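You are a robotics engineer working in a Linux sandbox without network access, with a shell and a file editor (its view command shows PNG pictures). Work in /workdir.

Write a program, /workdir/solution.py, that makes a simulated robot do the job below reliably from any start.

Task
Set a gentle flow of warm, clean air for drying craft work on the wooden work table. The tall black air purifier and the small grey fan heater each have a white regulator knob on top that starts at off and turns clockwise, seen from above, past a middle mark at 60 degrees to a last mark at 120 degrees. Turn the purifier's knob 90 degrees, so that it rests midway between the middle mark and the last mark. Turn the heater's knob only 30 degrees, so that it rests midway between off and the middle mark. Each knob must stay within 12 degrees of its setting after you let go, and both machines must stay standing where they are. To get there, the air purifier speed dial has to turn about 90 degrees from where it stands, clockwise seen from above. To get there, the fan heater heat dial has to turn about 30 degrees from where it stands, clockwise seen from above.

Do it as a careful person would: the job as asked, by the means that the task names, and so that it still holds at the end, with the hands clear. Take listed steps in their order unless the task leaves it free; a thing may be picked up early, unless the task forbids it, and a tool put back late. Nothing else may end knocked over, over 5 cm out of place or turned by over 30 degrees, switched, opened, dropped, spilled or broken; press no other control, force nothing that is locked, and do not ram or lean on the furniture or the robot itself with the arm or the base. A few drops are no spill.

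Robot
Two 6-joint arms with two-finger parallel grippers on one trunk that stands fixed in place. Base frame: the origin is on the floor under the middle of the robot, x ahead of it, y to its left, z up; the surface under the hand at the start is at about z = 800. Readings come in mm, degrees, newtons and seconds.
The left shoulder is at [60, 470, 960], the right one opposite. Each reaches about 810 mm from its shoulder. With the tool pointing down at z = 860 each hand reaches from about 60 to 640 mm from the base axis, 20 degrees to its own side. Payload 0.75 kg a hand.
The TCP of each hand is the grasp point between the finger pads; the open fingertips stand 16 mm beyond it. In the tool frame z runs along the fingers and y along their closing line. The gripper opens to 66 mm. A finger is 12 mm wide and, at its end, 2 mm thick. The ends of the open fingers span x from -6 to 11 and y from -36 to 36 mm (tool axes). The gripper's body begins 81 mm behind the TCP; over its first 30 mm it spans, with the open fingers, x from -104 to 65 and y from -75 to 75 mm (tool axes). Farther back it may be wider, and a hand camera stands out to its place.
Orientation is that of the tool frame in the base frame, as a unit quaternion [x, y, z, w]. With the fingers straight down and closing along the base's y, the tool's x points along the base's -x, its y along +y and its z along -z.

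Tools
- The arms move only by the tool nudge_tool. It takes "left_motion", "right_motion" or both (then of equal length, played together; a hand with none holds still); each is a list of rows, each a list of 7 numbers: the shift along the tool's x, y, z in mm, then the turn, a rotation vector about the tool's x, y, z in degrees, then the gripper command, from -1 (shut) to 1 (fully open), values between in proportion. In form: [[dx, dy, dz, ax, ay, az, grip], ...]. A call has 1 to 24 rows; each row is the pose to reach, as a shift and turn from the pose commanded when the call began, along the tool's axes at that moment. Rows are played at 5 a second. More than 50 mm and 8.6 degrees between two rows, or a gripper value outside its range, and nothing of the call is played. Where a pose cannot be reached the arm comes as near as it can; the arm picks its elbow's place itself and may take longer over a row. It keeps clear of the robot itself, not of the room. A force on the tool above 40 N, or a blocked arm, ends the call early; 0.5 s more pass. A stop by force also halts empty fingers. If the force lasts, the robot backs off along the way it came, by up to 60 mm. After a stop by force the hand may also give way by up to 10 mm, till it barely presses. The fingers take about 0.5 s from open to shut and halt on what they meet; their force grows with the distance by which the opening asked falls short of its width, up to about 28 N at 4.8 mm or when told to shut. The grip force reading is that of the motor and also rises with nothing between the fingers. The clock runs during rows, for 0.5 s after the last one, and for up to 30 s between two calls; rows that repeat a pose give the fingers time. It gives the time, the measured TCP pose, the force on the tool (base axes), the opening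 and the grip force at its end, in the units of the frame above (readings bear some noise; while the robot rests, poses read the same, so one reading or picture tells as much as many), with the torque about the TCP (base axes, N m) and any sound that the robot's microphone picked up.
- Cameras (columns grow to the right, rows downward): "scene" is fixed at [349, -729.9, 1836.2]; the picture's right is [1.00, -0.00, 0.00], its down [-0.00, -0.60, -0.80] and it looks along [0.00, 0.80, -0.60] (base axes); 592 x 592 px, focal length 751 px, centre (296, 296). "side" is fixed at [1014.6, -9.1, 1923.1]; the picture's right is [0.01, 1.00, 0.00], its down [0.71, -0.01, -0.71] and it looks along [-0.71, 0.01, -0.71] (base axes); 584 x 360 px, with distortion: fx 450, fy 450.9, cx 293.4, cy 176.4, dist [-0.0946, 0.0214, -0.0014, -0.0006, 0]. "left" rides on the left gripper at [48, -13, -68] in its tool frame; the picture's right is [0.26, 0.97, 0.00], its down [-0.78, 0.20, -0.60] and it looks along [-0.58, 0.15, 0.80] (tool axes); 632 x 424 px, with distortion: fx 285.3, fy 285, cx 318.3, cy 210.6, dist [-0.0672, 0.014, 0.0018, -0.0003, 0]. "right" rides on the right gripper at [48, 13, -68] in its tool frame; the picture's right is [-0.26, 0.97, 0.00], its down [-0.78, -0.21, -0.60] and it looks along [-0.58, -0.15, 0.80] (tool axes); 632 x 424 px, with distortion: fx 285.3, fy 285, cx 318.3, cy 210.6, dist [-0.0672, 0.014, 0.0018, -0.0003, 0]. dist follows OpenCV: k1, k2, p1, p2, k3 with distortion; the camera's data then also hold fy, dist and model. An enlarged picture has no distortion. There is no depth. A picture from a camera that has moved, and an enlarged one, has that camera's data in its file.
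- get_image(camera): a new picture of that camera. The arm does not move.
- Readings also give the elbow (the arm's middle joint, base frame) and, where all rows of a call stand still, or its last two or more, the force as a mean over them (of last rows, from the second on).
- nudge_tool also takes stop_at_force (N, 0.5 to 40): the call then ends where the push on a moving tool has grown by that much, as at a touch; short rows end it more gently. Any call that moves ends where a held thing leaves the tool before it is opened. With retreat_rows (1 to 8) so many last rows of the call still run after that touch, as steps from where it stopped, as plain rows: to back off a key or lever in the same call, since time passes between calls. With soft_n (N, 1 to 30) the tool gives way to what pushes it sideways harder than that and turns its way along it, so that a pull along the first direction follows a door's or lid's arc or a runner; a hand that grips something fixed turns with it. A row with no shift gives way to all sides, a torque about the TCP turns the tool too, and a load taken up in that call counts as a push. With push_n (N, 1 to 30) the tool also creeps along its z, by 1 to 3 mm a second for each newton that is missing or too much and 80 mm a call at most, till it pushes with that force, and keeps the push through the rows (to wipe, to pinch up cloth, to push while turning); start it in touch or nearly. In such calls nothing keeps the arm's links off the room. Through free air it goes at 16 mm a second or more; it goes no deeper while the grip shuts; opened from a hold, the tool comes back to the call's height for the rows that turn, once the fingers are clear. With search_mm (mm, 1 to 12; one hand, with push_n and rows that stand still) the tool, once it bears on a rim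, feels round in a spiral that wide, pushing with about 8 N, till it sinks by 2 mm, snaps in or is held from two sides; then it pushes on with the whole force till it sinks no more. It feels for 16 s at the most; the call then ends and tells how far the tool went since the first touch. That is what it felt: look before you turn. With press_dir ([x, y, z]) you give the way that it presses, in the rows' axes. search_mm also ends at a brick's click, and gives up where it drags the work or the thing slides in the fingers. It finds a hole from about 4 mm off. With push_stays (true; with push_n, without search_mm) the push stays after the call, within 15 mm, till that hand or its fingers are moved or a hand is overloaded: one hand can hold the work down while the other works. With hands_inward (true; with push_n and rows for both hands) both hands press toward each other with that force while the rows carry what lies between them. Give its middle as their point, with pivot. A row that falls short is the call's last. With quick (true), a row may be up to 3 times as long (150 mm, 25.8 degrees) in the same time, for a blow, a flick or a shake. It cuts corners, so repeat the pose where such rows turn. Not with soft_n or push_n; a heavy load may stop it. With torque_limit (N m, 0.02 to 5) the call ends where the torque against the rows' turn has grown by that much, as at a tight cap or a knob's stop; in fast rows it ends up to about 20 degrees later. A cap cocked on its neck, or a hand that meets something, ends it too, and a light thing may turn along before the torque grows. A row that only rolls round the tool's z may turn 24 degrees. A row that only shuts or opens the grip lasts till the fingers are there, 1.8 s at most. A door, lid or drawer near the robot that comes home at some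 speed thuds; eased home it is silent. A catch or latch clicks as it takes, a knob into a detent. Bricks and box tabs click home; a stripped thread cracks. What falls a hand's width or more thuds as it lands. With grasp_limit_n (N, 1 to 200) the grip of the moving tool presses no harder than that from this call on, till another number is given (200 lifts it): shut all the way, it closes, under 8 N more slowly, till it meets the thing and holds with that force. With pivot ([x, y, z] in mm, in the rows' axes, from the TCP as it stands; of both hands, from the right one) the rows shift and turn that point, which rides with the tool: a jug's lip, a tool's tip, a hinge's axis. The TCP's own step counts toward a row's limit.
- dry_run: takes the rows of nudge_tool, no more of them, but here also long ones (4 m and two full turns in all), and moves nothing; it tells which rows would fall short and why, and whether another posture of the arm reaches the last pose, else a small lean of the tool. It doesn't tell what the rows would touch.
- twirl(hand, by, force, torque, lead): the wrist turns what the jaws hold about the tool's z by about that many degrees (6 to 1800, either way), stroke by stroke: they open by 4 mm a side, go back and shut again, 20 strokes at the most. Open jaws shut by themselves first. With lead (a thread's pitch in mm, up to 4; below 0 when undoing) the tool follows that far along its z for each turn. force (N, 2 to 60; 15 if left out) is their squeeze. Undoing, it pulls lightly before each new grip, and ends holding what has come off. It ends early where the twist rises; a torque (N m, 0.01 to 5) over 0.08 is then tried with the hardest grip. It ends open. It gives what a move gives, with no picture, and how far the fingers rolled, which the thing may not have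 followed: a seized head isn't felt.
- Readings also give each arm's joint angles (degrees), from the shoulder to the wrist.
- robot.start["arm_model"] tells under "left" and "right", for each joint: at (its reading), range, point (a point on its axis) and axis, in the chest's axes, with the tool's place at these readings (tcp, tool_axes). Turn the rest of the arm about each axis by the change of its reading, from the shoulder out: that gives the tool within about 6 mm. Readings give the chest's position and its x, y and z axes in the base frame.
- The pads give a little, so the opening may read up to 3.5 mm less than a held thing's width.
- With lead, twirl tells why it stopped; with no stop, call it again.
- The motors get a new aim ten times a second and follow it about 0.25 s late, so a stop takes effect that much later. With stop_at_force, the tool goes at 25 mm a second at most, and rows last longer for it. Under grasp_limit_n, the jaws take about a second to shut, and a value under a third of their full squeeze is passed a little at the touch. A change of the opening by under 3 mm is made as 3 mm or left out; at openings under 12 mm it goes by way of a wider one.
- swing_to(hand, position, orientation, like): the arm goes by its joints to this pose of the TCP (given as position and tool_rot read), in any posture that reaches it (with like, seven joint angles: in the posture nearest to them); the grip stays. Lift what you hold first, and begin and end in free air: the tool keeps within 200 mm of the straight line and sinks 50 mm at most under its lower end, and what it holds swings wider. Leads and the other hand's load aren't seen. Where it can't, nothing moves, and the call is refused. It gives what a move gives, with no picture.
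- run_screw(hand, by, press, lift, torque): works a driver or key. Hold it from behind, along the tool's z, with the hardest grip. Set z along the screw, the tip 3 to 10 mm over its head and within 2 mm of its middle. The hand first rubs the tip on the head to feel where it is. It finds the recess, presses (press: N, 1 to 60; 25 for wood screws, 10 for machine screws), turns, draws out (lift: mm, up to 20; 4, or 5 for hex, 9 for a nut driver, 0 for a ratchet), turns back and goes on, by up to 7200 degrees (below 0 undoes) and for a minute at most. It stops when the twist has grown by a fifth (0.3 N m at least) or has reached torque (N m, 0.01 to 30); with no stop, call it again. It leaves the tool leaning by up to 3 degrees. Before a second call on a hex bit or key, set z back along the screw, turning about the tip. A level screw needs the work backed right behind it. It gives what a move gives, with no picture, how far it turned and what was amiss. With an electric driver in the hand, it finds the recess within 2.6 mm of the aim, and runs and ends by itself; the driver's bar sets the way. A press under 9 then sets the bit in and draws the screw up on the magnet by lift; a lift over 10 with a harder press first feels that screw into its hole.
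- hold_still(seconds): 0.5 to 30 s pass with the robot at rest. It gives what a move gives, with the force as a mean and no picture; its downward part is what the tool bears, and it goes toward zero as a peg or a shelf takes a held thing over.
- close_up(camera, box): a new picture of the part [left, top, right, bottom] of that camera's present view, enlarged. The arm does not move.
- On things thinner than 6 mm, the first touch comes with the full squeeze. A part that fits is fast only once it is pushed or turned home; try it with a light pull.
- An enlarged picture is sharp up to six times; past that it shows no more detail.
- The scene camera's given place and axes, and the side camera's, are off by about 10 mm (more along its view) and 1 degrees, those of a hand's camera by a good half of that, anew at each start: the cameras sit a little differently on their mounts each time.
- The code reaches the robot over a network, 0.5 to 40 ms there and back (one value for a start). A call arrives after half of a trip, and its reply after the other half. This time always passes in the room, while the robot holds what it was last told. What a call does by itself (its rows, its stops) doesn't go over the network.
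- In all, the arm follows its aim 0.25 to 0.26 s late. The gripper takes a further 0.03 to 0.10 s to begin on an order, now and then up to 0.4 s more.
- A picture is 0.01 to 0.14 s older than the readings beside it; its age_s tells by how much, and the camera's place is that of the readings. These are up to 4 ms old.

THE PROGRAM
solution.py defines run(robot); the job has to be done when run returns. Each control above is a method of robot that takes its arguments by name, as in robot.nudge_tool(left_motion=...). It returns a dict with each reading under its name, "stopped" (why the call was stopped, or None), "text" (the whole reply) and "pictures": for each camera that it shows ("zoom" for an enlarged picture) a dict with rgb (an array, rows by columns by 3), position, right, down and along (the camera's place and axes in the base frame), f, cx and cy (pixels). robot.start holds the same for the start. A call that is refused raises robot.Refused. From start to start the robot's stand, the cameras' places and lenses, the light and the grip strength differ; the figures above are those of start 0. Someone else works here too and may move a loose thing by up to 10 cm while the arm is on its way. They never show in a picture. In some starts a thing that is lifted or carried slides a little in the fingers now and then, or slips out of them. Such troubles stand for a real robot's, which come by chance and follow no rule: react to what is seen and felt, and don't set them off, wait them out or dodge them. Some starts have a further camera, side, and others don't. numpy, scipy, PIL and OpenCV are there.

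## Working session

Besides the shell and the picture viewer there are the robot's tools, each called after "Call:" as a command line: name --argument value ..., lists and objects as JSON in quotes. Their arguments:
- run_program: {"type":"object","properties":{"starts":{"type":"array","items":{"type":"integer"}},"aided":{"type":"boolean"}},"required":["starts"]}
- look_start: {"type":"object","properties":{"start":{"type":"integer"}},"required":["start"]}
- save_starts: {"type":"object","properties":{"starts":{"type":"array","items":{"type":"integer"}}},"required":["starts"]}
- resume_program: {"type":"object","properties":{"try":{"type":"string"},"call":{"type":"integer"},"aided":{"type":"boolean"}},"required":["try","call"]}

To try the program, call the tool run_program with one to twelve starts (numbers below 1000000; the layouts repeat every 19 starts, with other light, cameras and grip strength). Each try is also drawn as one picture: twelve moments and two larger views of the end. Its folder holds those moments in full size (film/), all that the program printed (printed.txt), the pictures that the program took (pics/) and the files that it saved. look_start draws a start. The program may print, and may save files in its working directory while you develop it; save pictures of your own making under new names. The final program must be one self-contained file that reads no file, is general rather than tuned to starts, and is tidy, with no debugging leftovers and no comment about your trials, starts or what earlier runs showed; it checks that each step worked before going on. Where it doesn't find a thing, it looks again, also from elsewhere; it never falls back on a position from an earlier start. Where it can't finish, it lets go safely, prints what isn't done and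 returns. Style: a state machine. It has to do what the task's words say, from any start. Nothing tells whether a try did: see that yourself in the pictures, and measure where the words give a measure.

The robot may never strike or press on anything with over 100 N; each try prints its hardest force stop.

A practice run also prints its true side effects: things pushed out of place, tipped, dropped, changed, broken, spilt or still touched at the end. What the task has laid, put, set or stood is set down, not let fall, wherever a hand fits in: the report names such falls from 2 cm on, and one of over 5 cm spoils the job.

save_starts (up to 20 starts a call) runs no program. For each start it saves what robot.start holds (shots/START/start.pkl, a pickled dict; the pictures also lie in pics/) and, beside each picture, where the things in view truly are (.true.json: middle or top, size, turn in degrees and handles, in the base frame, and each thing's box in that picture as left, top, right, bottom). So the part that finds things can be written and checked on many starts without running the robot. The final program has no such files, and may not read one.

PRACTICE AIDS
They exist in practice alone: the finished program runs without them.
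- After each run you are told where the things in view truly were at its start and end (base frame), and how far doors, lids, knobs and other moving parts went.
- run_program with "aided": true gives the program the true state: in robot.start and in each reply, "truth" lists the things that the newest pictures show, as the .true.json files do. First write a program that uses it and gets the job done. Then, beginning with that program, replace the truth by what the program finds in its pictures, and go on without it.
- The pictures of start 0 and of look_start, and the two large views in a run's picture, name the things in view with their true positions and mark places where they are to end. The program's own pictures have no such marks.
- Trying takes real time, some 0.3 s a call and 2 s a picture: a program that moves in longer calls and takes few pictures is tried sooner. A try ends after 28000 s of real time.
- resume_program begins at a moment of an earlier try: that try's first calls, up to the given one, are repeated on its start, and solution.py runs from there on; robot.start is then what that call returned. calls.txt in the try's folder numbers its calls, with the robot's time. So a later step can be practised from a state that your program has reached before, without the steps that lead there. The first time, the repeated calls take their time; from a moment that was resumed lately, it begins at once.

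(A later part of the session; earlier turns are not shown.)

```bash
cd /workdir; cut -c1-175 runs/012_start26/log.txt; grep -h "look\|measured\|review\|fingers" runs/012_start27/log.txt runs/012_start2/log.txt | cut -c1-150
```

```text
== next_knob
== find
  look scene s32 foot [ 654.   212.  1204.2] off [11.5 -5.5 11.2] ang 0.1 tilt [-0.3 -0.1] q 0.62 0.18
  look scene s32 foot [370.  493.  994.7] off [-217.5  155.5 -198.3] ang -34.5 tilt [-0.5  0.5] q 0.15 0.25
  look scene s32 foot [ 605.1 -153.4 1011.2] off [-157.4  -25.9 -181.8] ang -2.4 tilt [ 0.7 -0.1] q 0.52 0.50
  look scene s32 foot [ 843.2  260.9 1140. ] off [-41.8  20.9 -53. ] ang -130.1 tilt [ 0.3 -0.1] q 0.17 0.14
  look side s32 foot [ 649.1  198.  1179. ] off [ -3.4  -9.5 -14. ] ang -0.6 tilt [ 0.  -0.3] q 0.66 0.45
== approach
fingers left [-13.2   0.8  14.1] 0.57
  off    aim [-120.     0.    87.5] at [-123.7   -2.    83.6] phi 0.1 lean 54.1 sh 5.7 el 57.8 w 55.9 F [-14.9   0.8 -12.1] count 0.0 true 0.0 
== measure
  look left s45 foot [ 652.8  203.1 1184.3] off [3.7 5.1 5.4] ang 1.6 tilt [-0.6  1.4] q 0.44 0.47
  look scene s35 foot [ 652.9  212.7 1203. ] off [-1.8  8.7 16.2] ang -1.5 tilt [ 0.4 -0.3] q 0.63 0.33
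  look side s35 foot [ 649.4  198.4 1179.6] off [-5.3 -5.5 -7.1] ang -0.5 tilt [-0.  -0.2] q 0.66 0.46
measured air purifier [-1.7  1.3  0.4] 0.00 true 0.0
== straddle
  look left s12 foot [ 653.4  200.5 1187.3] off [-0.4 -3.   1.2] ang 1.8 tilt [-0.4  2.9] q 0.49 0.39
  in     aim [-2.7  2.3 27.3] at [-0.7  2.  21.8] phi -0.0 lean 60.0 sh 29.8 el 35.2 w 55.9 F [4.7 0.  5.8] count 0.0 true 0.0 
== stroke
  wind   aim [-1.9  0.3 20.8] at [-0.8  0.3 18.5] phi 9.6 lean 60.7 sh 29.7 el 36.6 w 55.9 F [2.  0.4 5.6] count 0.0 true 0.0 
  wind   aim [-1.1 -0.  17.7] at [-0.3  0.1 17.4] phi 10.3 lean 60.8 sh 29.6 el 37.0 w 55.9 F [6.4 0.9 8.9] count 0.0 true 0.0 
  shut   aim [-1.1 -0.  17.7] at [ 0.1  0.1 17.6] phi 10.4 lean 60.8 sh 29.9 el 36.5 w 35.4 F [-22.6   2.3  -7.7] count 0.0 true 0.2 
  turn   aim [-1.1  0.9 17.8] at [ 0.1 -2.9 16.8] phi -9.4 lean 60.8 sh 29.6 el 37.1 w 35.4 F [14.2 -0.5 15.9] count 0.0 true 19.1 
== stroke
  wind   aim [-1.5  1.3 20.3] at [ 0.6  1.5 16.4] phi 10.0 lean 61.0 sh 29.6 el 37.5 w 56.4 F [0.1 1.4 1.7] count 19.7 true 19.1 
  shut   aim [-1.5  1.3 20.3] at [ 0.3  0.1 15.8] phi 10.0 lean 60.8 sh 29.6 el 37.3 w 35.9 F [-21.3   2.   -9. ] count 19.7 true 19.4 
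  turn   aim [-1.5  1.3 20.1] at [ 0.2 -3.1 15.8] phi -10.1 lean 60.7 sh 29.7 el 37.2 w 35.9 F [ 5.1 -1.8  5. ] count 19.7 true 38.6 
== stroke
  wind   aim [-1.7  4.1 19.5] at [-0.3  4.6 18.1] phi 9.8 lean 60.7 sh 29.8 el 36.5 w 55.9 F [-4.9  1.3  0.2] count 39.8 true 38.7 
  wind   aim [-1.3 -0.6 16.9] at [ 0.1  0.3 11.6] phi 10.5 lean 60.3 sh 29.7 el 37.9 w 55.9 F [12.3  0.4  9.5] count 39.8 true 38.7 
  wind   aim [-1.4 -0.8 20.8] at [-0.4 -2.4 17.2] phi 9.8 lean 60.7 sh 29.8 el 36.6 w 55.9 F [-23.8   1.9 -14.3] count 39.8 true 38.7 
  shut   aim [-1.4 -0.8 20.8] at [ 0.2  0.1 17.2] phi 9.9 lean 60.6 sh 30.1 el 36.1 w 35.6 F [-21.9   2.4  -9.5] count 39.8 true 38.8 
  turn   aim [-1.4  0.2 20.3] at [ 0.3 -3.  17.1] phi -9.8 lean 60.8 sh 29.7 el 36.9 w 35.6 F [ 0.2 -1.3  3.1] count 39.8 true 57.7 
== stroke
  wind   aim [-2.2  1.8 19.2] at [-0.3  1.9 15.7] phi 10.1 lean 60.6 sh 29.6 el 37.2 w 55.6 F [9.4 0.4 8.7] count 59.5 true 60.1 
  shut   aim [-2.2  1.8 19.2] at [-0.1 -0.  15.8] phi 10.1 lean 60.5 sh 29.7 el 37.1 w 36.1 F [-6.7  0.6 -0.5] count 59.5 true 60.4 
  turn   aim [-2.2  1.9 19. ] at [-0.2 -2.9 15.6] phi -9.9 lean 60.2 sh 30.2 el 36.1 w 35.9 F [-4.7 -3.   0.8] count 59.5 true 79.4 
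== stroke
  wind   aim [-1.7  4.  18.3] at [1.1 4.1 9.9] phi 4.7 lean 59.2 sh 30.0 el 36.9 w 55.9 F [5.1 1.  3.9] count 79.5 true 79.4 
  wind   aim [-2.9 -0.  23.9] at [ 0.6 -0.1 11.4] phi 5.3 lean 59.3 sh 30.0 el 36.6 w 55.9 F [-0.8  0.6 -2.4] count 79.5 true 79.4 
  wind   aim [-3.5  0.1 28. ] at [-0.5 -0.2 18.2] phi 5.4 lean 59.7 sh 30.1 el 35.3 w 55.9 F [-19.    1.9 -14.2] count 79.5 true 79.4 
  shut   aim [-3.5  0.1 28. ] at [-0.6 -0.9 19.5] phi 5.4 lean 59.7 sh 30.1 el 35.0 w 35.1 F [-7.1  1.7  0.6] count 79.5 true 78.2 
  turn   aim [-3.6  0.4 28.4] at [-0.4 -2.2 19.1] phi -4.7 lean 59.9 sh 29.9 el 35.7 w 35.1 F [20.5  0.3 17.9] count 79.5 true 87.8 
== withdraw
  lifted aim [-34.   -0.7  94.8] at [-21.5  -1.3  67.4] phi -5.3 lean 64.3 sh 25.3 el 36.1 w 56.2 F [ 1.  -0.6 -7.8] count 89.6 true 87.8 
  off    aim [-120.    -0.    87.5] at [-122.8   -0.1   86.4] phi -0.1 lean 54.1 sh 8.6 el 51.1 w 56.2 F [-16.6   0.5 -14.6] count 89.6 true 87.8 
== measure
  look left s45 foot [ 650.9  203.1 1185.4] off [0.3 2.9 1.8] ang -83.3 tilt [-0.9  1.3] q 0.55 0.41
  look scene s35 foot [ 652.6  212.8 1202.7] off [-0.3  8.4 15.6] ang -87.3 tilt [0.1 0. ] q 0.61 0.38
  look side s35 foot [ 649.9  199.4 1181.1] off [-3.  -5.  -5.9] ang -88.7 tilt [ 0.3 -0.1] q 0.64 0.53
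measured air purifier [83.1 87.2 88.6] 86.30 true 87.8
== park
== next_knob
== find
  look scene s32 foot [ 603.4 -153.6 1009.1] off [-34.1 -28.6 -13.9] ang 0.3 tilt [1.5 0.2] q 0.50 0.58
== approach
fingers right [  1.6   4.  -11.4] 0.74
  off    aim [-120.     0.    87.5] at [-122.7   -1.8   85.5] phi -0.1 lean 40.2 sh 2.6 el 87.6 w 55.9 F [-15.7   0.5  -5.6] count 0.0 true 0.0 
== measure
  look right s45 foot [ 622.8 -167.3 1015.5] off [ 19.4 -13.6   6.5] ang 0.6 tilt [-1.   0.2] q 0.57 0.49
  off    aim [-120.    -0.    87.5] at [-121.6    0.5   84.9] phi 0.0 lean 44.1 sh 2.9 el 87.6 w 55.9 F [-14.8   0.5  -4.8] count 0.0 true 0.0 
  look right s15 foot [ 622.2 -167.8 1015.3] off [-0.6 -0.4 -0.2] ang 0.6 tilt [-1.6  0.7] q 0.53 0.41
  look scene s35 foot [ 608.9 -153.6 1016.3] off [-14.4  11.8  -2. ] ang 0.2 tilt [0.7 0.6] q 0.55 0.60
  look side s35 foot [ 616.  -167.5 1008.1] off [ -7.3  -2.1 -10.2] ang 0.2 tilt [-0.4 -0.4] q 0.61 0.37
measured fan heater [-0.2  0.1  0.1] 0.00 true 0.0
== straddle
  look right s12 foot [ 621.9 -168.4 1018.8] off [-0.9 -2.   1.3] ang 1.8 tilt [-1.3  2.1] q 0.54 0.36
  in     aim [ 0.5  0.3 26.5] at [ 0.5  0.1 16.6] phi 0.1 lean 44.6 sh 28.5 el 63.1 w 55.9 F [-15.6   0.1  -7. ] count 0.0 true 0.0 
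== stroke
  wind   aim [ 0.   0.  25.5] at [ 1.5  0.5 17.2] phi 9.7 lean 45.9 sh 28.5 el 63.6 w 55.9 F [4.6 1.  1.5] count 0.0 true 0.0 
  wind   aim [-1.4 -0.4 23.7] at [ 0.6 -0.3 16.6] phi 10.2 lean 45.7 sh 28.5 el 63.7 w 55.9 F [9.3 1.  3.4] count 0.0 true 0.0 
  shut   aim [-1.4 -0.4 23.7] at [-0.3  1.4 15.2] phi 10.2 lean 45.6 sh 28.4 el 63.9 w 35.9 F [14.5  0.2  7.5] count 0.0 true 0.2 
  turn   aim [-1.4 -0.8 23.8] at [-1.3 -0.8 15.7] phi -9.4 lean 45.1 sh 28.4 el 63.6 w 35.9 F [6.4 0.5 1.5] count 0.0 true 19.0 
== stroke
  wind   aim [-0.2 -0.3 23.9] at [-0.1  0.5 14.9] phi 4.8 lean 44.6 sh 28.5 el 63.4 w 55.9 F [-5.7  1.6 -1.8] count 19.6 true 19.1 
  shut   aim [-0.2 -0.3 23.9] at [-0.1  0.9 14.9] phi 4.7 lean 44.6 sh 28.5 el 63.5 w 36.1 F [ 2.2 -0.7  2.4] count 19.6 true 19.1 
  turn   aim [-0.2  0.1 23.6] at [ 0.2 -0.6 15.1] phi -5.0 lean 44.8 sh 28.4 el 63.6 w 36.1 F [ 1.  -0.3  1.1] count 19.6 true 28.5 
== withdraw
  lifted aim [-12.5  -0.3  89.9] at [-7.9 -1.5 66. ] phi -5.6 lean 49.4 sh 23.8 el 63.7 w 56.2 F [16.1 -1.1  0.5] count 29.3 true 28.5 
  off    aim [-120.     0.    87.5] at [-122.     0.5   83.6] phi -0.0 lean 44.4 sh 2.6 el 87.8 w 56.2 F [-14.3   0.1  -5. ] count 29.3 true 28.5 
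== measure
  look right s45 foot [ 622.2 -167.7 1015.3] off [2.2 1.9 0.3] ang -26.8 tilt [-0.4  0.5] q 0.51 0.48
  look scene s35 foot [ 616.1 -152.9 1025.5] off [-6.8 14.2  8.8] ang -27.9 tilt [-0.6  0.3] q 0.58 0.45
  look side s35 foot [ 616.4 -166.4 1009.4] off [-6.6  0.6 -7.3] ang -28.3 tilt [-0.3 -0. ] q 0.59 0.45
measured fan heater [27.1 28.3 28.6] 27.97 true 28.5
== park
== next_knob
== review
  look scene s35 foot [ 652.7  212.8 1202.8] off [-0.2  8.4 15.7] ang -87.5 tilt [ 0.2 -0.1] q 0.61 0.39
  look side s35 foot [ 649.9  199.5 1181.3] off [-3.  -5.  -5.8] ang -88.7 tilt [ 0.2 -0.1] q 0.64 0.53
review air purifier [-2.7 -1.4]
  look scene s35 foot [ 609.1 -152.9 1016.3] off [-13.9  14.1  -0.3] ang -28.4 tilt [ 0.3 -0.2] q 0.54 0.46
  look side s35 foot [ 616.2 -167.1 1008.7] off [-6.8  0.  -7.9] ang -28.2 tilt [-0.3  0.1] q 0.58 0.44
review fan heater [-1.3 -1.5]
  look scene s32 foot [ 414.8 -160.  1021.4] off [ 147.3 -180.  -171.6] ang -2.2 tilt [ 0.6 -0.1] q 0.55 0.43
  look scene s32 foot [ 411.9  285.5 1304.2] off [-93.1  48.  111.2] ang -30.6 tilt [ 0.8 -0.3] q 0.23 0.25
  look scene s32 foot [ 446.8  203.4 1196.7] off [-3.2  3.4  3.7] ang -0.8 tilt [ 1.2 -0.2] q 0.61 0.49
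fingers left [-1.5 -3.7 -3. ] 0.54
fingers left [-1.2 -3.8 -3.4] 0.58
  look left s45 foot [ 454.   195.2 1202. ] off [ 7.2 -8.2  5.4] ang 0.4 tilt [ 0.3 -0.7] q 0.57 0.47
  look scene s35 foot [ 422.6  193.5 1193.2] off [-30.3  -1.3  -8. ] ang -122.1 tilt [ 0.7 -0.5] q 0.19 0.10
  look side s35 foot [ 446.   202.3 1193.3] off [-6.9  7.5 -7.9] ang -0.4 tilt [0.7 0.6] q 0.70 0.51
measured air purifier [-0.4  0.4] 0.00 true 0.0
  look left s12 foot [ 450.9  195.1 1199.6] off [-2.5  0.1 -1.8] ang 0.7 tilt [ 0.4 -1.1] q 0.51 0.47
  look left s45 foot [ 453.1  195.7 1202.6] off [1.2 0.2 1.9] ang -89.7 tilt [-0.3 -1.7] q 0.54 0.44
  look scene s35 foot [ 417.8  194.5 1195.1] off [-32.6  -1.6  -4. ] ang -123.0 tilt [ 0.6 -0.5] q 0.18 0.12
  look side s35 foot [ 445.1  202.4 1191.3] off [-5.3  6.2 -7.8] ang -93.1 tilt [ 0.3 -0. ] q 0.66 0.58
measured air purifier [89.8 93.1] 91.44 true 92.5
  look scene s32 foot [ 414.7 -159.9 1021.5] off [ 2.2 -2.4 -1.5] ang -2.4 tilt [ 0.5 -0.1] q 0.55 0.44
fingers right [-2.5  4.3 -2.9] 0.73
  look right s45 foot [ 427.  -161.7 1033.3] off [12.4 -1.8 11.8] ang 0.3 tilt [ 0.3 -3.2] q 0.59 0.55
  look scene s35 foot [ 415.  -160.3 1021.1] off [-7.7  1.8 -6. ] ang -2.6 tilt [ 0.5 -0. ] q 0.56 0.40
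  look side s35 foot [ 412.6 -165.6 1020.9] off [-10.1  -3.6  -6.3] ang 0.0 tilt [-0.1  0.3] q 0.63 0.38
measured fan heater [-1.1  1.9 -0.8] 0.00 true 0.0
  look right s12 foot [ 422.1 -158.9 1029.6] off [-2.5  3.   0.8] ang 0.9 tilt [-0.2 -3.3] q 0.53 0.46
  look right s45 foot [ 427.8 -162.2 1033. ] off [ 3.  -3.1 -0.4] ang -27.6 tilt [ 0.4 -4. ] q 0.58 0.53
  look scene s35 foot [ 415.4 -160.8 1020.8] off [-6.5  2.  -4.7] ang -30.8 tilt [ 0.5 -0.1] q 0.58 0.40
  look side s35 foot [ 413.5 -165.4 1022.4] off [-8.4 -2.6 -3.1] ang -28.7 tilt [-0.2  0.6] q 0.62 0.39
measured fan heater [26.9 30.1 28. ] 28.32 true 30.2
== review
  look scene s35 foot [ 446.1  203.9 1197.6] off [-4.3  7.7 -1.5] ang -92.6 tilt [ 0.8 -0.8] q 0.61 0.56
  look side s35 foot [ 444.9  202.3 1190.8] off [-5.6  6.2 -8.3] ang -93.0 tilt [ 0.2 -0.1] q 0.66 0.58
review air purifier [2.6 3. ]
  look scene s35 foot [ 415.5 -160.9 1020.8] off [-6.5  1.9 -4.7] ang -31.2 tilt [ 0.4 -0.1] q 0.57 0.39
  look side s35 foot [ 413.2 -165.6 1021.8] off [-8.7 -2.8 -3.7] ang -28.7 tilt [-0.2  0.5] q 0.62 0.38
review fan heater [ 0.5 -2.1]
  look scene s32 foot [ 443.3  191.1 1202.8] off [ -1.7 -16.4   9.8] ang 1.4 tilt [ 0. -0.] q 0.59 0.55
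fingers left [ 5.5 -0.5 -4.2] 0.65
  look left s45 foot [ 450.2  200.2 1191.2] off [  6.9   9.2 -11.6] ang -0.0 tilt [0.4 1.5] q 0.58 0.43
  look scene s35 foot [ 443.3  191.1 1202.8] off [-9.5 -8.5  8.5] ang 0.2 tilt [-0. -0.] q 0.59 0.54
  look side s35 foot [ 471.4  213.7 1229.6] off [18.6 14.1 35.3] ang -90.8 tilt [-0.2  0.1] q 0.21 0.20
measured air purifier [ 0.1 -0.1] 0.00 true 0.0
  look left s12 foot [ 450.1  201.2 1193. ] off [-1.7  1.4 -0.5] ang 0.2 tilt [0.2 2.2] q 0.55 0.40
  look left s45 foot [ 449.5  200.5 1192.9] off [ 1.4 -0.9  2.9] ang -88.5 tilt [-0.1  0.7] q 0.56 0.37
  look scene s35 foot [ 443.4  191.9 1202.1] off [-7.3 -8.7  8.1] ang -87.9 tilt [-0.5  0.4] q 0.67 0.45
  look side s35 foot [ 456.9  174.3 1132.3] off [  6.3 -26.4 -61.7] ang 34.1 tilt [-0.2 -0. ] q 0.18 0.18
measured air purifier [88.6 88. ] 88.29 true 89.7
  look scene s32 foot [ 416.1 -175.3 1030.5] off [-1.4 -7.8  7.5] ang 0.2 tilt [ 2.2 -0.1] q 0.52 0.49
fingers right [ -7.1 -11.4   3.1] 0.61
  look right s45 foot [ 419.2 -159.5 1030.4] off [ 3.1 15.8 -0.1] ang 1.6 tilt [ 1.3 -1. ] q 0.55 0.54
  look scene s35 foot [ 416.3 -172.7 1027.4] off [ -1.3 -11.2   0.7] ang -1.4 tilt [ 1.8 -0.1] q 0.56 0.49
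  look side s35 foot [ 417.9 -183.  1007.7] off [  0.3 -21.5 -19. ] ang -0.8 tilt [0.  0.4] q 0.54 0.35
measured fan heater [-1.8  1.1  0.6] 0.00 true 0.0
  look right s12 foot [ 420.  -160.8 1027.8] off [ 1.7 -0.1  0.1] ang 1.0 tilt [ 0.6 -0.1] q 0.55 0.40
  look right s45 foot [ 420.7 -159.4 1030. ] off [0.7 0.9 1.5] ang -26.2 tilt [ 1.9 -1. ] q 0.56 0.56
  look scene s35 foot [ 417.2 -172.5 1026.7] off [ -2.  -10.3   1. ] ang -29.3 tilt [0.7 0.1] q 0.62 0.51
  look side s35 foot [ 415.2 -176.5 1014.1] off [ -4.1 -14.4 -11.6] ang -30.4 tilt [-0.2  0.2] q 0.47 0.31
measured fan heater [26.  29.1 30.2] 28.43 true 30.4
== review
  look scene s35 foot [ 443.3  191.8 1202.2] off [-7.3 -8.9  8.1] ang -87.9 tilt [-0.5  0.4] q 0.67 0.45
  look side s35 foot [ 446.8  192.3 1188. ] off [-3.8 -8.4 -6. ] ang -89.7 tilt [0.2 0.3] q 0.57 0.44
review air purifier [-2.  -0.2]
  look scene s35 foot [ 417.2 -172.3 1026.5] off [ -2.  -10.1   0.8] ang -29.4 tilt [0.7 0.1] q 0.60 0.51
  look side s35 foot [ 414.4 -175.  1015.4] off [ -4.9 -12.9 -10.3] ang -30.8 tilt [-0.2  0.2] q 0.45 0.30
review fan heater [-0.8  0.6]
```

View /workdir/runs/012_start2/film.png

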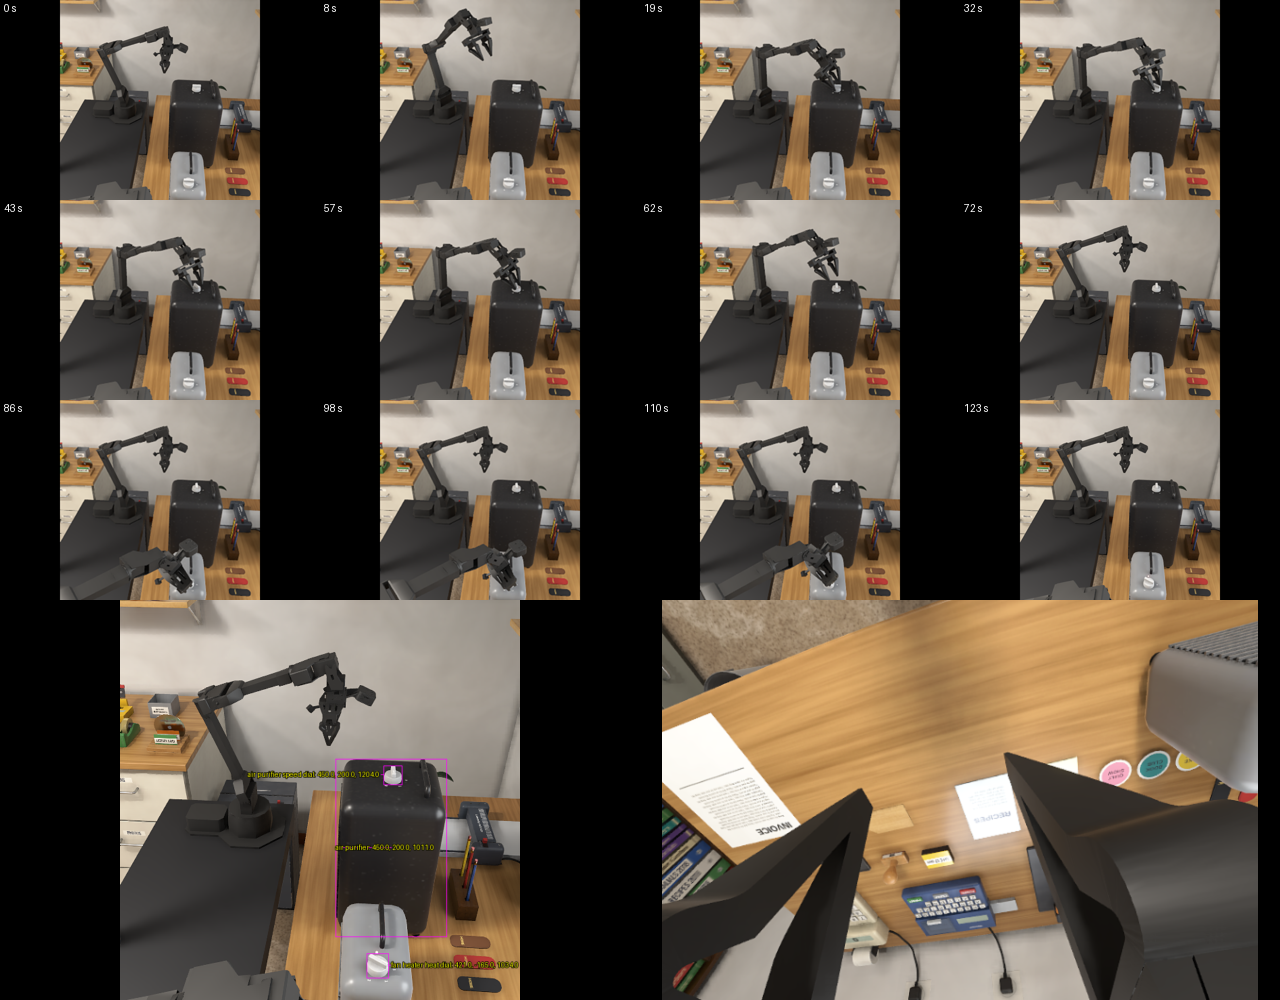

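```bash
cd /workdir && ls && cat src/00_head.py src/10_vision.py
```

```text
pics
runs
shots
solution.py
src
start0
work
"""Turns the air purifier's knob by 90 degrees and the fan heater's by 30, both clockwise seen from above.

The knobs stand too high and far for an upright hand. So a leaning hand takes a knob by its round base and
swings about the knob's axis in short strokes. The bar on top of the knob shows the cameras how far it has come.
Lengths are in mm and angles in degrees, in the base frame unless said otherwise.
"""

import cv2
import numpy as np
from scipy.optimize import least_squares
from scipy.spatial.transform import Rotation

UP = np.array([0.0, 0.0, 1.0])

# The knob (mm): a slightly tapered round base that carries a straight bar.
FOOT_RADIUS, RIM_RADIUS, BASE_HEIGHT = 19.1, 17.8, 15.1
BAR_HALF_LENGTH, BAR_HALF_WIDTH, KNOB_HEIGHT = 18.2, 4.15, 25.9
FILLET = 1.5

# A finger's end (tool axes, mm): its middle, its half width, and the runs of its two outline edges.
TIP = np.array([2.5, 0.0, 16.0])
TIP_HALF_WIDTH = 5.15
OUTER_EDGE, INNER_EDGE = np.array([0.25, 0.36, -1.0]), np.array([-0.29, 0.07, -1.0])


def unit(v):
    return v / np.linalg.norm(v, axis=-1, keepdims=True)


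def turn(rotvec):
    """Rotation matrix of a rotation vector in degrees."""
    return Rotation.from_rotvec(rotvec, degrees=True).as_matrix()


def heading(degrees):
    """Level unit vector(s) at this angle from the base's x."""
    a = np.radians(degrees)
    return np.stack([np.cos(a), np.sin(a), np.zeros_like(a)], -1)


def azimuth(v):
    return np.degrees(np.arctan2(v[..., 1], v[..., 0]))


def fold(degrees, near=0.0):
    """A bar looks the same after half a turn: the equal angle that is closest to `near`."""
    return near + (degrees - near + 90.0) % 180.0 - 90.0


def grid(*axes):
    return np.stack(np.meshgrid(*axes, indexing="ij"), -1).reshape(-1, len(axes))


def best_apart(places, scores, distance, count):
    """The best-scoring places that lie at least `distance` from each other."""
    chosen = []
    while len(places) and len(chosen) < count:
        chosen.append(places[np.argmax(scores)])
        far = np.linalg.norm(places - chosen[-1], axis=1) > distance
        places, scores = places[far], scores[far]
    return chosen


def sample(image, pixels):
    """Image values at pixel positions of shape (..., n, 2)."""
    flat = np.clip(pixels, -1e4, 1e4).reshape(-1, pixels.shape[-2], 2).astype(np.float32)
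    parts = [cv2.remap(image, flat[i:i + 30000], None, cv2.INTER_LINEAR) for i in range(0, len(flat), 30000)]
    return np.concatenate(parts).reshape(pixels.shape[:-1] + image.shape[2:])


class View:
    """One picture with its camera. `shift` corrects the camera's given place."""

    def __init__(self, picture, shift=0.0):
        self.rgb = np.asarray(picture["rgb"], np.float32)
        self.size = np.array(self.rgb.shape[1::-1])
        self.eye = np.array(picture["position"], float) + shift
        self.axes = np.array([picture["right"], picture["down"], picture["along"]], float)
        self.focal = np.array([picture["f"], picture.get("fy", picture["f"])], float)
        self.centre = np.array([picture["cx"], picture["cy"]], float) - 0.5
        self.dist = picture.get("dist")
        smooth = cv2.GaussianBlur(self.rgb, (0, 0), 0.8)
        self.lightness = np.log(smooth.mean(2) + 30)
        self.saturation = (smooth.max(2) - smooth.min(2)) / (smooth.max(2) + 30)
        self.fields = {}

    def project(self, points):
        local = (points - self.eye) @ self.axes.T
        xy = local[..., :2] / np.maximum(local[..., 2:], 1e-3)
        if self.dist is not None:
            k1, k2, p1, p2, k3 = self.dist
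            x, y = xy[..., 0], xy[..., 1]
            r2 = np.minimum(x * x + y * y, 3.0)
            gain = 1 + r2 * (k1 + r2 * (k2 + r2 * k3))
            xy = np.stack([x * gain + 2 * p1 * x * y + p2 * (r2 + 2 * x * x),
                           y * gain + 2 * p2 * x * y + p1 * (r2 + 2 * y * y)], -1)
        return xy * self.focal + self.centre

    def shows(self, points, margin=0.0):
        pixels = self.project(points)
        return np.all((pixels >= margin) & (pixels <= self.size - 1 - margin), -1)

    def light(self, points):
        return sample(self.lightness, self.project(points))

    def colour(self, points):
        return sample(self.saturation, self.project(points))

    def scale(self, point):
        """Pixels per millimetre at this point."""
        return self.focal[0] / max((point - self.eye) @ self.axes[2], 1.0)

    def box(self, point, radius):
        """A box of the picture's own shape round this point, at least `radius` mm to each side."""
        half = np.minimum(self.size * max(radius * self.scale(point) / self.size.min(), 1 / 12), self.size / 2)
        middle = np.clip(self.project(point), half, self.size - half)
        return [int(round(v)) for v in (*(middle - half), *(middle + half))]

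    def normals(self, points, tangents):
        along = unit(self.project(points + 0.1 * tangents) - self.project(points))
        return np.stack([-along[..., 1], along[..., 0]], -1)

    def edge_field(self, blur):
        """Edge directions as doubled-angle vectors whose length levels off for strong edges."""
        if blur not in self.fields:
            smooth = cv2.GaussianBlur(self.rgb, (0, 0), 1.2)
            gx, gy = cv2.Sobel(smooth, -1, 1, 0), cv2.Sobel(smooth, -1, 0, 1)
            energy = (gx * gx + gy * gy).sum(2)
            floor = 12 * np.percentile(energy, 30) + 100
            field = np.dstack([(gx * gx - gy * gy).sum(2), 2 * (gx * gy).sum(2)])
            field /= (energy + cv2.GaussianBlur(energy, (0, 0), 4) + floor)[..., None]
            self.fields[blur] = cv2.GaussianBlur(field, (0, 0), blur) * np.float32(np.hypot(1, blur / 2))
        return self.fields[blur]

    def edge_match(self, pixels, normals, blur):
        """How much there is an edge with these normals at these pixels: 0 for none, about 0.6 for a clear one."""
        field = sample(self.edge_field(blur), pixels)
        nx, ny = normals[..., 0], normals[..., 1]
        return field[..., 0] * (nx * nx - ny * ny) + field[..., 1] * 2 * nx * ny


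def snap(view, outline, start, spread, reaches):
    """Pulls a model's outline onto the picture's edges, looking for them within each of `reaches` pixels in turn.

    outline(state) gives a function from a nearby state to the outline's points, and their tangents and weights.
    Returns the state and, for each point, how well it ends on an edge.
    """
    state = start.copy()
    for reach in reaches:
        place, tangents, weights = outline(state)
        pixels, normals = view.project(place(state)), view.normals(place(state), tangents)
        offsets = np.arange(-reach, reach + 0.1, 0.25)
        match = view.edge_match(pixels[:, None] + offsets[:, None] * normals[:, None], normals[:, None], 1.0)
        gaps = offsets[np.argmax(match * np.exp(-0.25 * (offsets / reach) ** 2), 1)]
        weights = weights * np.clip(match.max(1) - 0.1, 0, 0.4) * (np.abs(gaps) < reach)
        slopes = np.stack([((view.project(place(state + d)) - pixels) * normals).sum(1) * 10
                           for d in 0.1 * np.eye(len(state))], 1)
        step = np.zeros(len(state))
        for _ in range(4):
            trust = weights / (1 + ((gaps - slopes @ step) / (0.4 * reach)) ** 2)
            step = np.linalg.solve(slopes.T @ (trust[:, None] * slopes) + np.diag(spread ** -2.0),
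                                   slopes.T @ (trust * gaps) + (start - state) / spread ** 2)
        state = state + step
    place, tangents, _ = outline(state)
    return state, view.edge_match(view.project(place(state)), view.normals(place(state), tangents), 1.0)


def knob_edges(eye):
    """The knob's edges seen from `eye`, in its own axes (bar along x): points, tangents, weights, which are the bar's."""
    angles = np.arange(0.0, 360.0, 6.0)
    radial, round_ = heading(angles), heading(angles + 90)
    taper = (FOOT_RADIUS - RIM_RADIUS) / BASE_HEIGHT
    wall = unit(radial + taper * UP)
    # Each edge: the core line of its rounding, tangent, the normals of its two faces, rounding, is of the bar.
    edges = [(radial * FOOT_RADIUS, round_, wall, -UP, 0.0, 0.0),
             (radial * (RIM_RADIUS - FILLET) + UP * (BASE_HEIGHT - FILLET), round_, wall, UP, FILLET, 0.0)]
    half = np.array([BAR_HALF_LENGTH, BAR_HALF_WIDTH, (KNOB_HEIGHT - BASE_HEIGHT) / 2])
    middle, axes = UP * (KNOB_HEIGHT + BASE_HEIGHT) / 2, np.eye(3)
    for axis, count in enumerate((14, 3, 5)):
        run = np.outer((2 * np.arange(count) + 1) / count - 1, axes[axis])
        for a, b in grid((-1, 1), (-1, 1)):
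            first, second = a * axes[axis - 1], b * axes[axis - 2]
            edges.append((middle + (run + first + second) * (half - FILLET), axes[axis], first, second, FILLET, 1.0))
    core, tangents, first, second, rounding, bar = (
        np.concatenate([np.broadcast_to(edge[k], edge[0].shape) for edge in edges]) for k in range(6))
    bar = bar[:, 0] > 0
    sight = eye - core
    faces_seen = ((first * sight).sum(1) > 0).astype(int) + ((second * sight).sum(1) > 0)
    grazing = unit(np.cross(tangents, sight))
    grazing *= np.sign((grazing * (first + second)).sum(1))[:, None]
    points = core + rounding * np.where(faces_seen[:, None] == 1, grazing, unit(first + second))
    planes = (np.array([middle - half, middle + half])[:, None] - points) / (eye - points + 1e-9)
    behind_bar = np.maximum(planes.min(0).max(1), 0) < planes.max(0).min(1)
    seen = (faces_seen > 0) & (bar | ~behind_bar)
    points, tangents, bar = [points[seen]], [tangents[seen]], [bar[seen]]
    weights = [np.where(faces_seen[seen] == 1, 1.0, 0.5)]
    cosine = (FOOT_RADIUS - taper * eye[2]) / np.hypot(eye[0], eye[1])
    if abs(cosine) < 1:
        z = np.linspace(1.0, BASE_HEIGHT - 2.5, 7)[:, None]
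        for side in (-1, 1):
            out = heading(azimuth(eye) + side * np.degrees(np.arccos(cosine)))
            points.append((FOOT_RADIUS - taper * z) * out + z * UP)
            tangents.append(np.tile(UP - taper * out, (len(z), 1)))
            weights.append(np.ones(len(z)))
            bar.append(np.zeros(len(z), bool))
    return tuple(map(np.concatenate, (points, tangents, weights, bar)))


def knob_parts(view, state):
    """knob_edges for a state: the foot's x, y, z, the bar's angle, and the tilt about x and y."""
    axes = turn([state[4], state[5], 0]) @ turn(state[3] * UP)
    points, tangents, weights, bar = knob_edges((view.eye - state[:3]) @ axes)

    def place(near):
        spun = np.where(bar[:, None], points @ turn(near[3] * UP).T, points @ turn(state[3] * UP).T)
        return near[:3] + spun @ turn([near[4], near[5], 0]).T

    return place, tangents @ axes.T, weights, bar


class Sighting:
    """A knob as one picture shows it."""

    def __init__(self, view, state, match):
        self.foot, self.angle, self.tilt = state[:3], state[3], np.array([state[4], state[5], 0.0])
        _, _, weights, bar = knob_parts(view, state)
        self.base_match = np.average(match[~bar], weights=weights[~bar])
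        self.bar_match = np.average(match[bar], weights=weights[bar])
        self.quality = (self.base_match + self.bar_match) / 2
        self.state = state


def fit_knob(view, guess, sideways, depth, tilt, tilt_spread):
    """The best fit of the knob within `sideways` mm across and `depth` mm along the line of sight to `guess`."""
    sight, distance = unit(guess - view.eye), np.linalg.norm(guess - view.eye)
    across = unit(np.cross(sight, view.axes[1]))
    steps = np.arange(-sideways, sideways + 0.1, 1.0)
    layer = 0.06 * distance
    layers = np.arange(-round(depth / layer), round(depth / layer) + 1)
    cells = grid(steps, steps, 2.0 * layers)
    cell_axes = np.array([across, np.cross(sight, across), sight * layer / 2])
    blur = float(max(2, round(0.7 * view.scale(guess))))

    def match(state, shifts, of_bar):
        place, tangents, weights, bar = knob_parts(view, state)
        keep = bar == of_bar
        points = place(state)[keep]
        edges = view.edge_match(view.project(points + shifts[:, None]), view.normals(points, tangents[keep]), blur)
        return edges @ weights[keep] / weights[keep].sum()

    scores = match(np.r_[guess, azimuth(sight), tilt[:2]], cells @ cell_axes, False)
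    spread = np.array([200, 200, 200, 100, tilt_spread, tilt_spread], float)
    reach = max(4.0, 1.5 * view.scale(guess))
    angles = np.arange(0.0, 180.0, 5.0)
    found = []
    for cell in best_apart(cells, scores, 4.5, 5):
        foot = guess + cell @ cell_axes
        bars = np.array([match(np.r_[foot, angle, tilt[:2]], np.zeros((1, 3)), True)[0] for angle in angles])
        peaks = np.flatnonzero((bars >= np.roll(bars, 1)) & (bars >= np.roll(bars, -1)))
        for angle in angles[peaks[np.argsort(-bars[peaks])[:2]]]:
            fit = snap(view, lambda state: knob_parts(view, state)[:3], np.r_[foot, angle, tilt[:2]], spread,
                       (reach, reach, 4, 4, 3, 2, 2))
            found.append(Sighting(view, *fit))
    return max(found, key=lambda sighting: sighting.quality)


def finger_edges(opening):
    """The outline of both finger ends in tool axes: points, tangents, and directions into the finger."""
    points, tangents, inward = [], [], []
    for side in (-1, 1):
        mirror = np.array([1, side, 1])
        near = TIP + (TIP_HALF_WIDTH, side * (opening / 2 + 0.2), 0)
        far = near - (2 * TIP_HALF_WIDTH, 0, 0)
        outer, inner = OUTER_EDGE * mirror, INNER_EDGE * mirror
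        for a, b in ((near + outer, near + 18 * outer), (0.9 * near + 0.1 * far, 0.1 * near + 0.9 * far),
                     (far + inner, far + 18 * inner)):
            points.append(np.linspace(a, b, 10))
            tangents.append(np.tile(unit(b - a), (10, 1)))
            inward.append(unit((near + far) / 2 + 8 * (outer + inner) - points[-1]))
    return tuple(map(np.concatenate, (points, tangents, inward)))


def fit_fingers(view, opening, tool):
    """Where the open fingers are seen, as an offset in tool axes from where they are read, and how well they match."""
    points, tangents, inward = (part @ tool.axes.T for part in finger_edges(opening))
    points += tool.position
    normals = view.normals(points, tangents)
    normals *= np.sign((normals * (view.project(points + inward) - view.project(points))).sum(1))[:, None]
    steps = np.arange(-20.0, 20.1, 1.0)
    shifts = grid(steps, steps, np.arange(-26.0, 26.1, 2.0)) @ view.axes
    pixels, gap = view.project(points + shifts[:, None]), view.scale(points[0])
    light = np.log(cv2.GaussianBlur(view.rgb.max(2), (0, 0), gap / 3) + 10)
    darker = sample(light, pixels - gap * normals) - sample(light, pixels + gap * normals)

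    def outline(_):
        return (lambda offset: points + offset @ tool.axes.T), tangents, 1.0

    fits = [snap(view, outline, shift @ tool.axes, np.full(3, 20.0), (6, 4, 3, 2))
            for shift in best_apart(shifts, np.clip(darker, -0.5, 0.5).mean(1), 5.0, 4)]
    return max(((offset, match.mean()) for offset, match in fits), key=lambda fit: fit[1])


def black_housing(view, spots):
    """How much darker than these spots their surroundings are, from 0 to 1."""
    ring = heading(np.arange(0.0, 360.0, 30.0))
    knob = np.percentile(view.light(spots[:, None] + 10 * ring + 17 * UP), 70, axis=1)
    housing = np.concatenate([view.light(spots[:, None] + radius * ring) for radius in (50, 80)], 1)
    return np.tanh(2 * (knob - np.percentile(housing, 80, axis=1)))


def black_handle(view, spots):
    """How clearly a dark handle leads away from these spots over a lighter housing, from 0 to 1."""
    best = np.zeros(len(spots))
    for angle in np.arange(0.0, 360.0, 6.0):
        line = spots[:, None] + np.outer(np.linspace(62, 112, 5), heading(angle)) + 23 * UP
        left, middle, right = (view.light(line + side * heading(angle + 90)) for side in (14, 0, -14))
        best = np.maximum(best, np.median(np.minimum(left, right) - middle, 1))
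    return np.tanh(2 * best)


def knob_candidates(view, top, housing_cue, count):
    """Places at the height `top` that look like a white knob on a colourless housing, the likeliest first."""
    spots = grid(np.arange(200.0, 900.0, 2.5), np.arange(-650.0, 650.0, 2.5), [top])
    spots = spots[view.shows(spots + 10 * UP, 4)]
    spots = spots[view.colour(spots[:, None] + 15 * UP)[:, 0] < 0.25] if len(spots) else spots
    if not len(spots):
        return []

    def arcs(radii, heights, angles):
        """Points round each spot, at angles counted from the side that faces the camera."""
        around = heading(azimuth(view.eye - spots)[:, None] + angles)
        return np.concatenate([spots[:, None] + r * around + z * UP for r in radii for z in heights], 1)

    def outline(radius, height, angles):
        points = arcs([radius], [height], angles)
        normals = view.normals(points, unit(np.cross(UP, points - spots[:, None])))
        return view.edge_match(view.project(points), normals, 0.7).mean(1)

    near = np.arange(-84.0, 85.0, 14.0)
    scores = outline(FOOT_RADIUS, 0, near) + 0.6 * outline(RIM_RADIUS, BASE_HEIGHT - 1, near + 180)
    keep = np.argsort(-scores)[:5000]
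    spots, scores = spots[keep], scores[keep]
    knob, beside = arcs((6, 13), [17], np.arange(0.0, 360.0, 45.0)), arcs((25, 34), [0], near)
    below = arcs([40], (-20, -60, -100), near)
    white = np.percentile(view.light(knob), 70, axis=1)
    dim, usual, bright = np.percentile(view.light(beside), (15, 70, 85), axis=1)
    scores += 0.3 * np.tanh(5 * (white - usual)) - 0.5 * (bright - dim)
    scores += np.minimum(white - np.percentile(view.lightness, 75), 0) + housing_cue(view, spots)
    scores -= sum(np.percentile(view.colour(part), 75, axis=1) for part in (knob, beside, below))
    return best_apart(spots, scores, 60.0, count)
```

```bash
cd /workdir && cat src/20_arm.py
```

```text
PADS = np.array([2.5, 0.0, 9.0])  # the point between the pads that is set on a knob's axis (tool axes)
FULL_OPENING, LOOSE_OPENING = 66.0, 56.0
SHOULDER = 1  # the shoulder's place among the six joints


class Pose:
    """A tool's place and axes. `point` lies between its pads; it leans from straight down toward `facing`."""

    def __init__(self, position, axes):
        self.position, self.axes = position, axes
        self.point = position + axes @ PADS
        self.facing = azimuth(np.cross(axes[:, 1], UP))
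        self.lean = np.degrees(np.arctan2(axes[:, 2] @ heading(self.facing), -axes[2, 2]))

    @classmethod
    def at(cls, point, facing, lean):
        axes = turn(facing * UP) @ turn([0, -lean, 0]) @ np.diag([-1.0, 1.0, -1.0])
        return cls(point - axes @ PADS, axes)

    def step_to(self, other):
        """The shift and turn to another pose, in this pose's axes."""
        rotation = Rotation.from_matrix(self.axes.T @ other.axes).as_rotvec(degrees=True)
        return np.r_[(other.position - self.position) @ self.axes, rotation]

    def line_to(self, other, stride):
        step = self.step_to(other)
        count = int(max(np.linalg.norm(step[:3]) / stride, np.linalg.norm(step[3:]) / 5)) + 1
        return [Pose(self.position + self.axes @ part[:3], self.axes @ turn(part[3:]))
                for part in np.linspace(0 * step, step, count + 1)[1:]]


class Chain:
    """An arm's kinematics, from the model that the robot gives of itself."""

    def __init__(self, start, side):
        model, chest, origin = start["arm_model"][side], np.array(start["chest axes"]), start["chest position"]
        self.moving = [i for i, (low, high) in enumerate(model["range"]) if high > low]
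        self.rest = np.array(model["at"])[self.moving]
        self.points = np.array(model["point"])[self.moving] @ chest + origin
        self.directions = unit(np.array(model["axis"])[self.moving] @ chest)
        axes = Rotation.from_matrix((np.array(model["tool_axes"]) @ chest).T).as_matrix()
        self.tool = Pose(np.array(model["tcp"]) @ chest + origin, axes)
        self.wrist = (self.points[4] - self.tool.position) @ axes

    def pose(self, joints):
        position, axes = self.tool.position, self.tool.axes
        for rotation, point in zip(turn((joints - self.rest)[:, None] * self.directions)[::-1], self.points[::-1]):
            position, axes = point + rotation @ (position - point), rotation @ axes
        return Pose(position, axes)

    def stretch(self, pose):
        """The distance from the shoulder to the wrist."""
        return np.linalg.norm(pose.position + pose.axes @ self.wrist - self.points[SHOULDER])

    def joints(self, pose, near):
        return least_squares(lambda joints: self.pose(joints).step_to(pose), near).x

    def joints_from_elbow(self, point, facing, near):
        """Joints that hold the pads level at this point and facing with the shoulder as in `near`; the lean is free."""
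        def miss(joints):
            pose = self.pose(joints)
            return np.r_[pose.point - point, 100 * (pose.axes[:, 1] - heading(facing + 90)),
                         10 * (joints - near)[SHOULDER]]

        return least_squares(miss, near).x


class Setback(Exception):
    """A step did not work out."""


class Arm:
    """One arm: `aim` is the pose last commanded, `pose` the one last read."""

    def __init__(self, robot, side):
        self.robot, self.side, self.chain = robot, side, Chain(robot.start, side)
        self.shoulder = self.chain.points[SHOULDER]
        self.note(robot.start)
        self.home = self.aim = self.pose
        self.ready = Pose.at(self.home.point + 120 * UP, self.home.facing, 30)
        self.opening = FULL_OPENING
        self.at_knob = False

    def note(self, reply):
        self.pose = Pose(np.array(reply[self.side + "_position"], float),
                         Rotation.from_quat(reply[self.side + "_tool_rot"]).as_matrix())
        self.joints = np.array(reply[self.side + "_joint angles"])[self.chain.moving]
        self.width = reply[self.side + "_grip_width"]
        self.reply = reply  #DBG

    def play(self, poses, **options):
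        grip = 2 * self.opening / FULL_OPENING - 1
        for first in range(0, len(poses), 24):
            batch = poses[first:first + 24]
            rows = [[*self.aim.step_to(pose).tolist(), grip] for pose in batch]
            reply = self.robot.nudge_tool(**{self.side + "_motion": rows}, **options)
            self.note(reply)
            self.aim = self.pose if reply["stopped"] else batch[-1]
            if reply["stopped"]:
                raise Setback(reply["stopped"])

    def travel(self, pose, stride=20.0):
        self.play(self.aim.line_to(pose, stride) + [pose])

    def set_opening(self, opening, **options):
        self.opening = opening
        self.play([self.aim] * 3, **options)

    def bend(self, changes):
        """Plays these changes of the joints, each counted from the present aim."""
        aimed = self.chain.joints(self.aim, self.joints)
        poses = [self.aim]
        for change in changes:
            poses += poses[-1].line_to(self.chain.pose(aimed + change), 15.0)
        self.play(poses[1:] + poses[-1:])

    def swivel(self, point, facing):
        """Brings the pads to this point and facing without the shoulder, whose friction makes small moves coarse."""
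        present = self.chain.joints(self.pose, self.joints)
        count = int(abs(facing - self.pose.facing) / 2.5) + 1
        way = np.linspace(np.r_[self.pose.point, self.pose.facing], np.r_[point, facing], count + 1)[1:]
        self.bend([self.chain.joints_from_elbow(stop[:3], stop[3], present) - present for stop in way])

    def tip_back(self, degrees):
        """Raises the hand by the shoulder alone."""
        self.bend([-degrees * np.eye(6)[SHOULDER]])

    def lift_off(self):
        """Takes the open fingers up and clear of a knob that they may stand round."""
        if self.at_knob:
            if self.width < LOOSE_OPENING - 5:
                self.set_opening(LOOSE_OPENING)
            self.tip_back(6)
            self.at_knob = False

    def retire(self):
        """Goes back to the starting pose by way of one that is high over both machines."""
        self.lift_off()
        if np.abs(self.aim.step_to(self.home)).max() > 1:
            self.travel(self.ready, 25)
            self.travel(self.home, 25)
```

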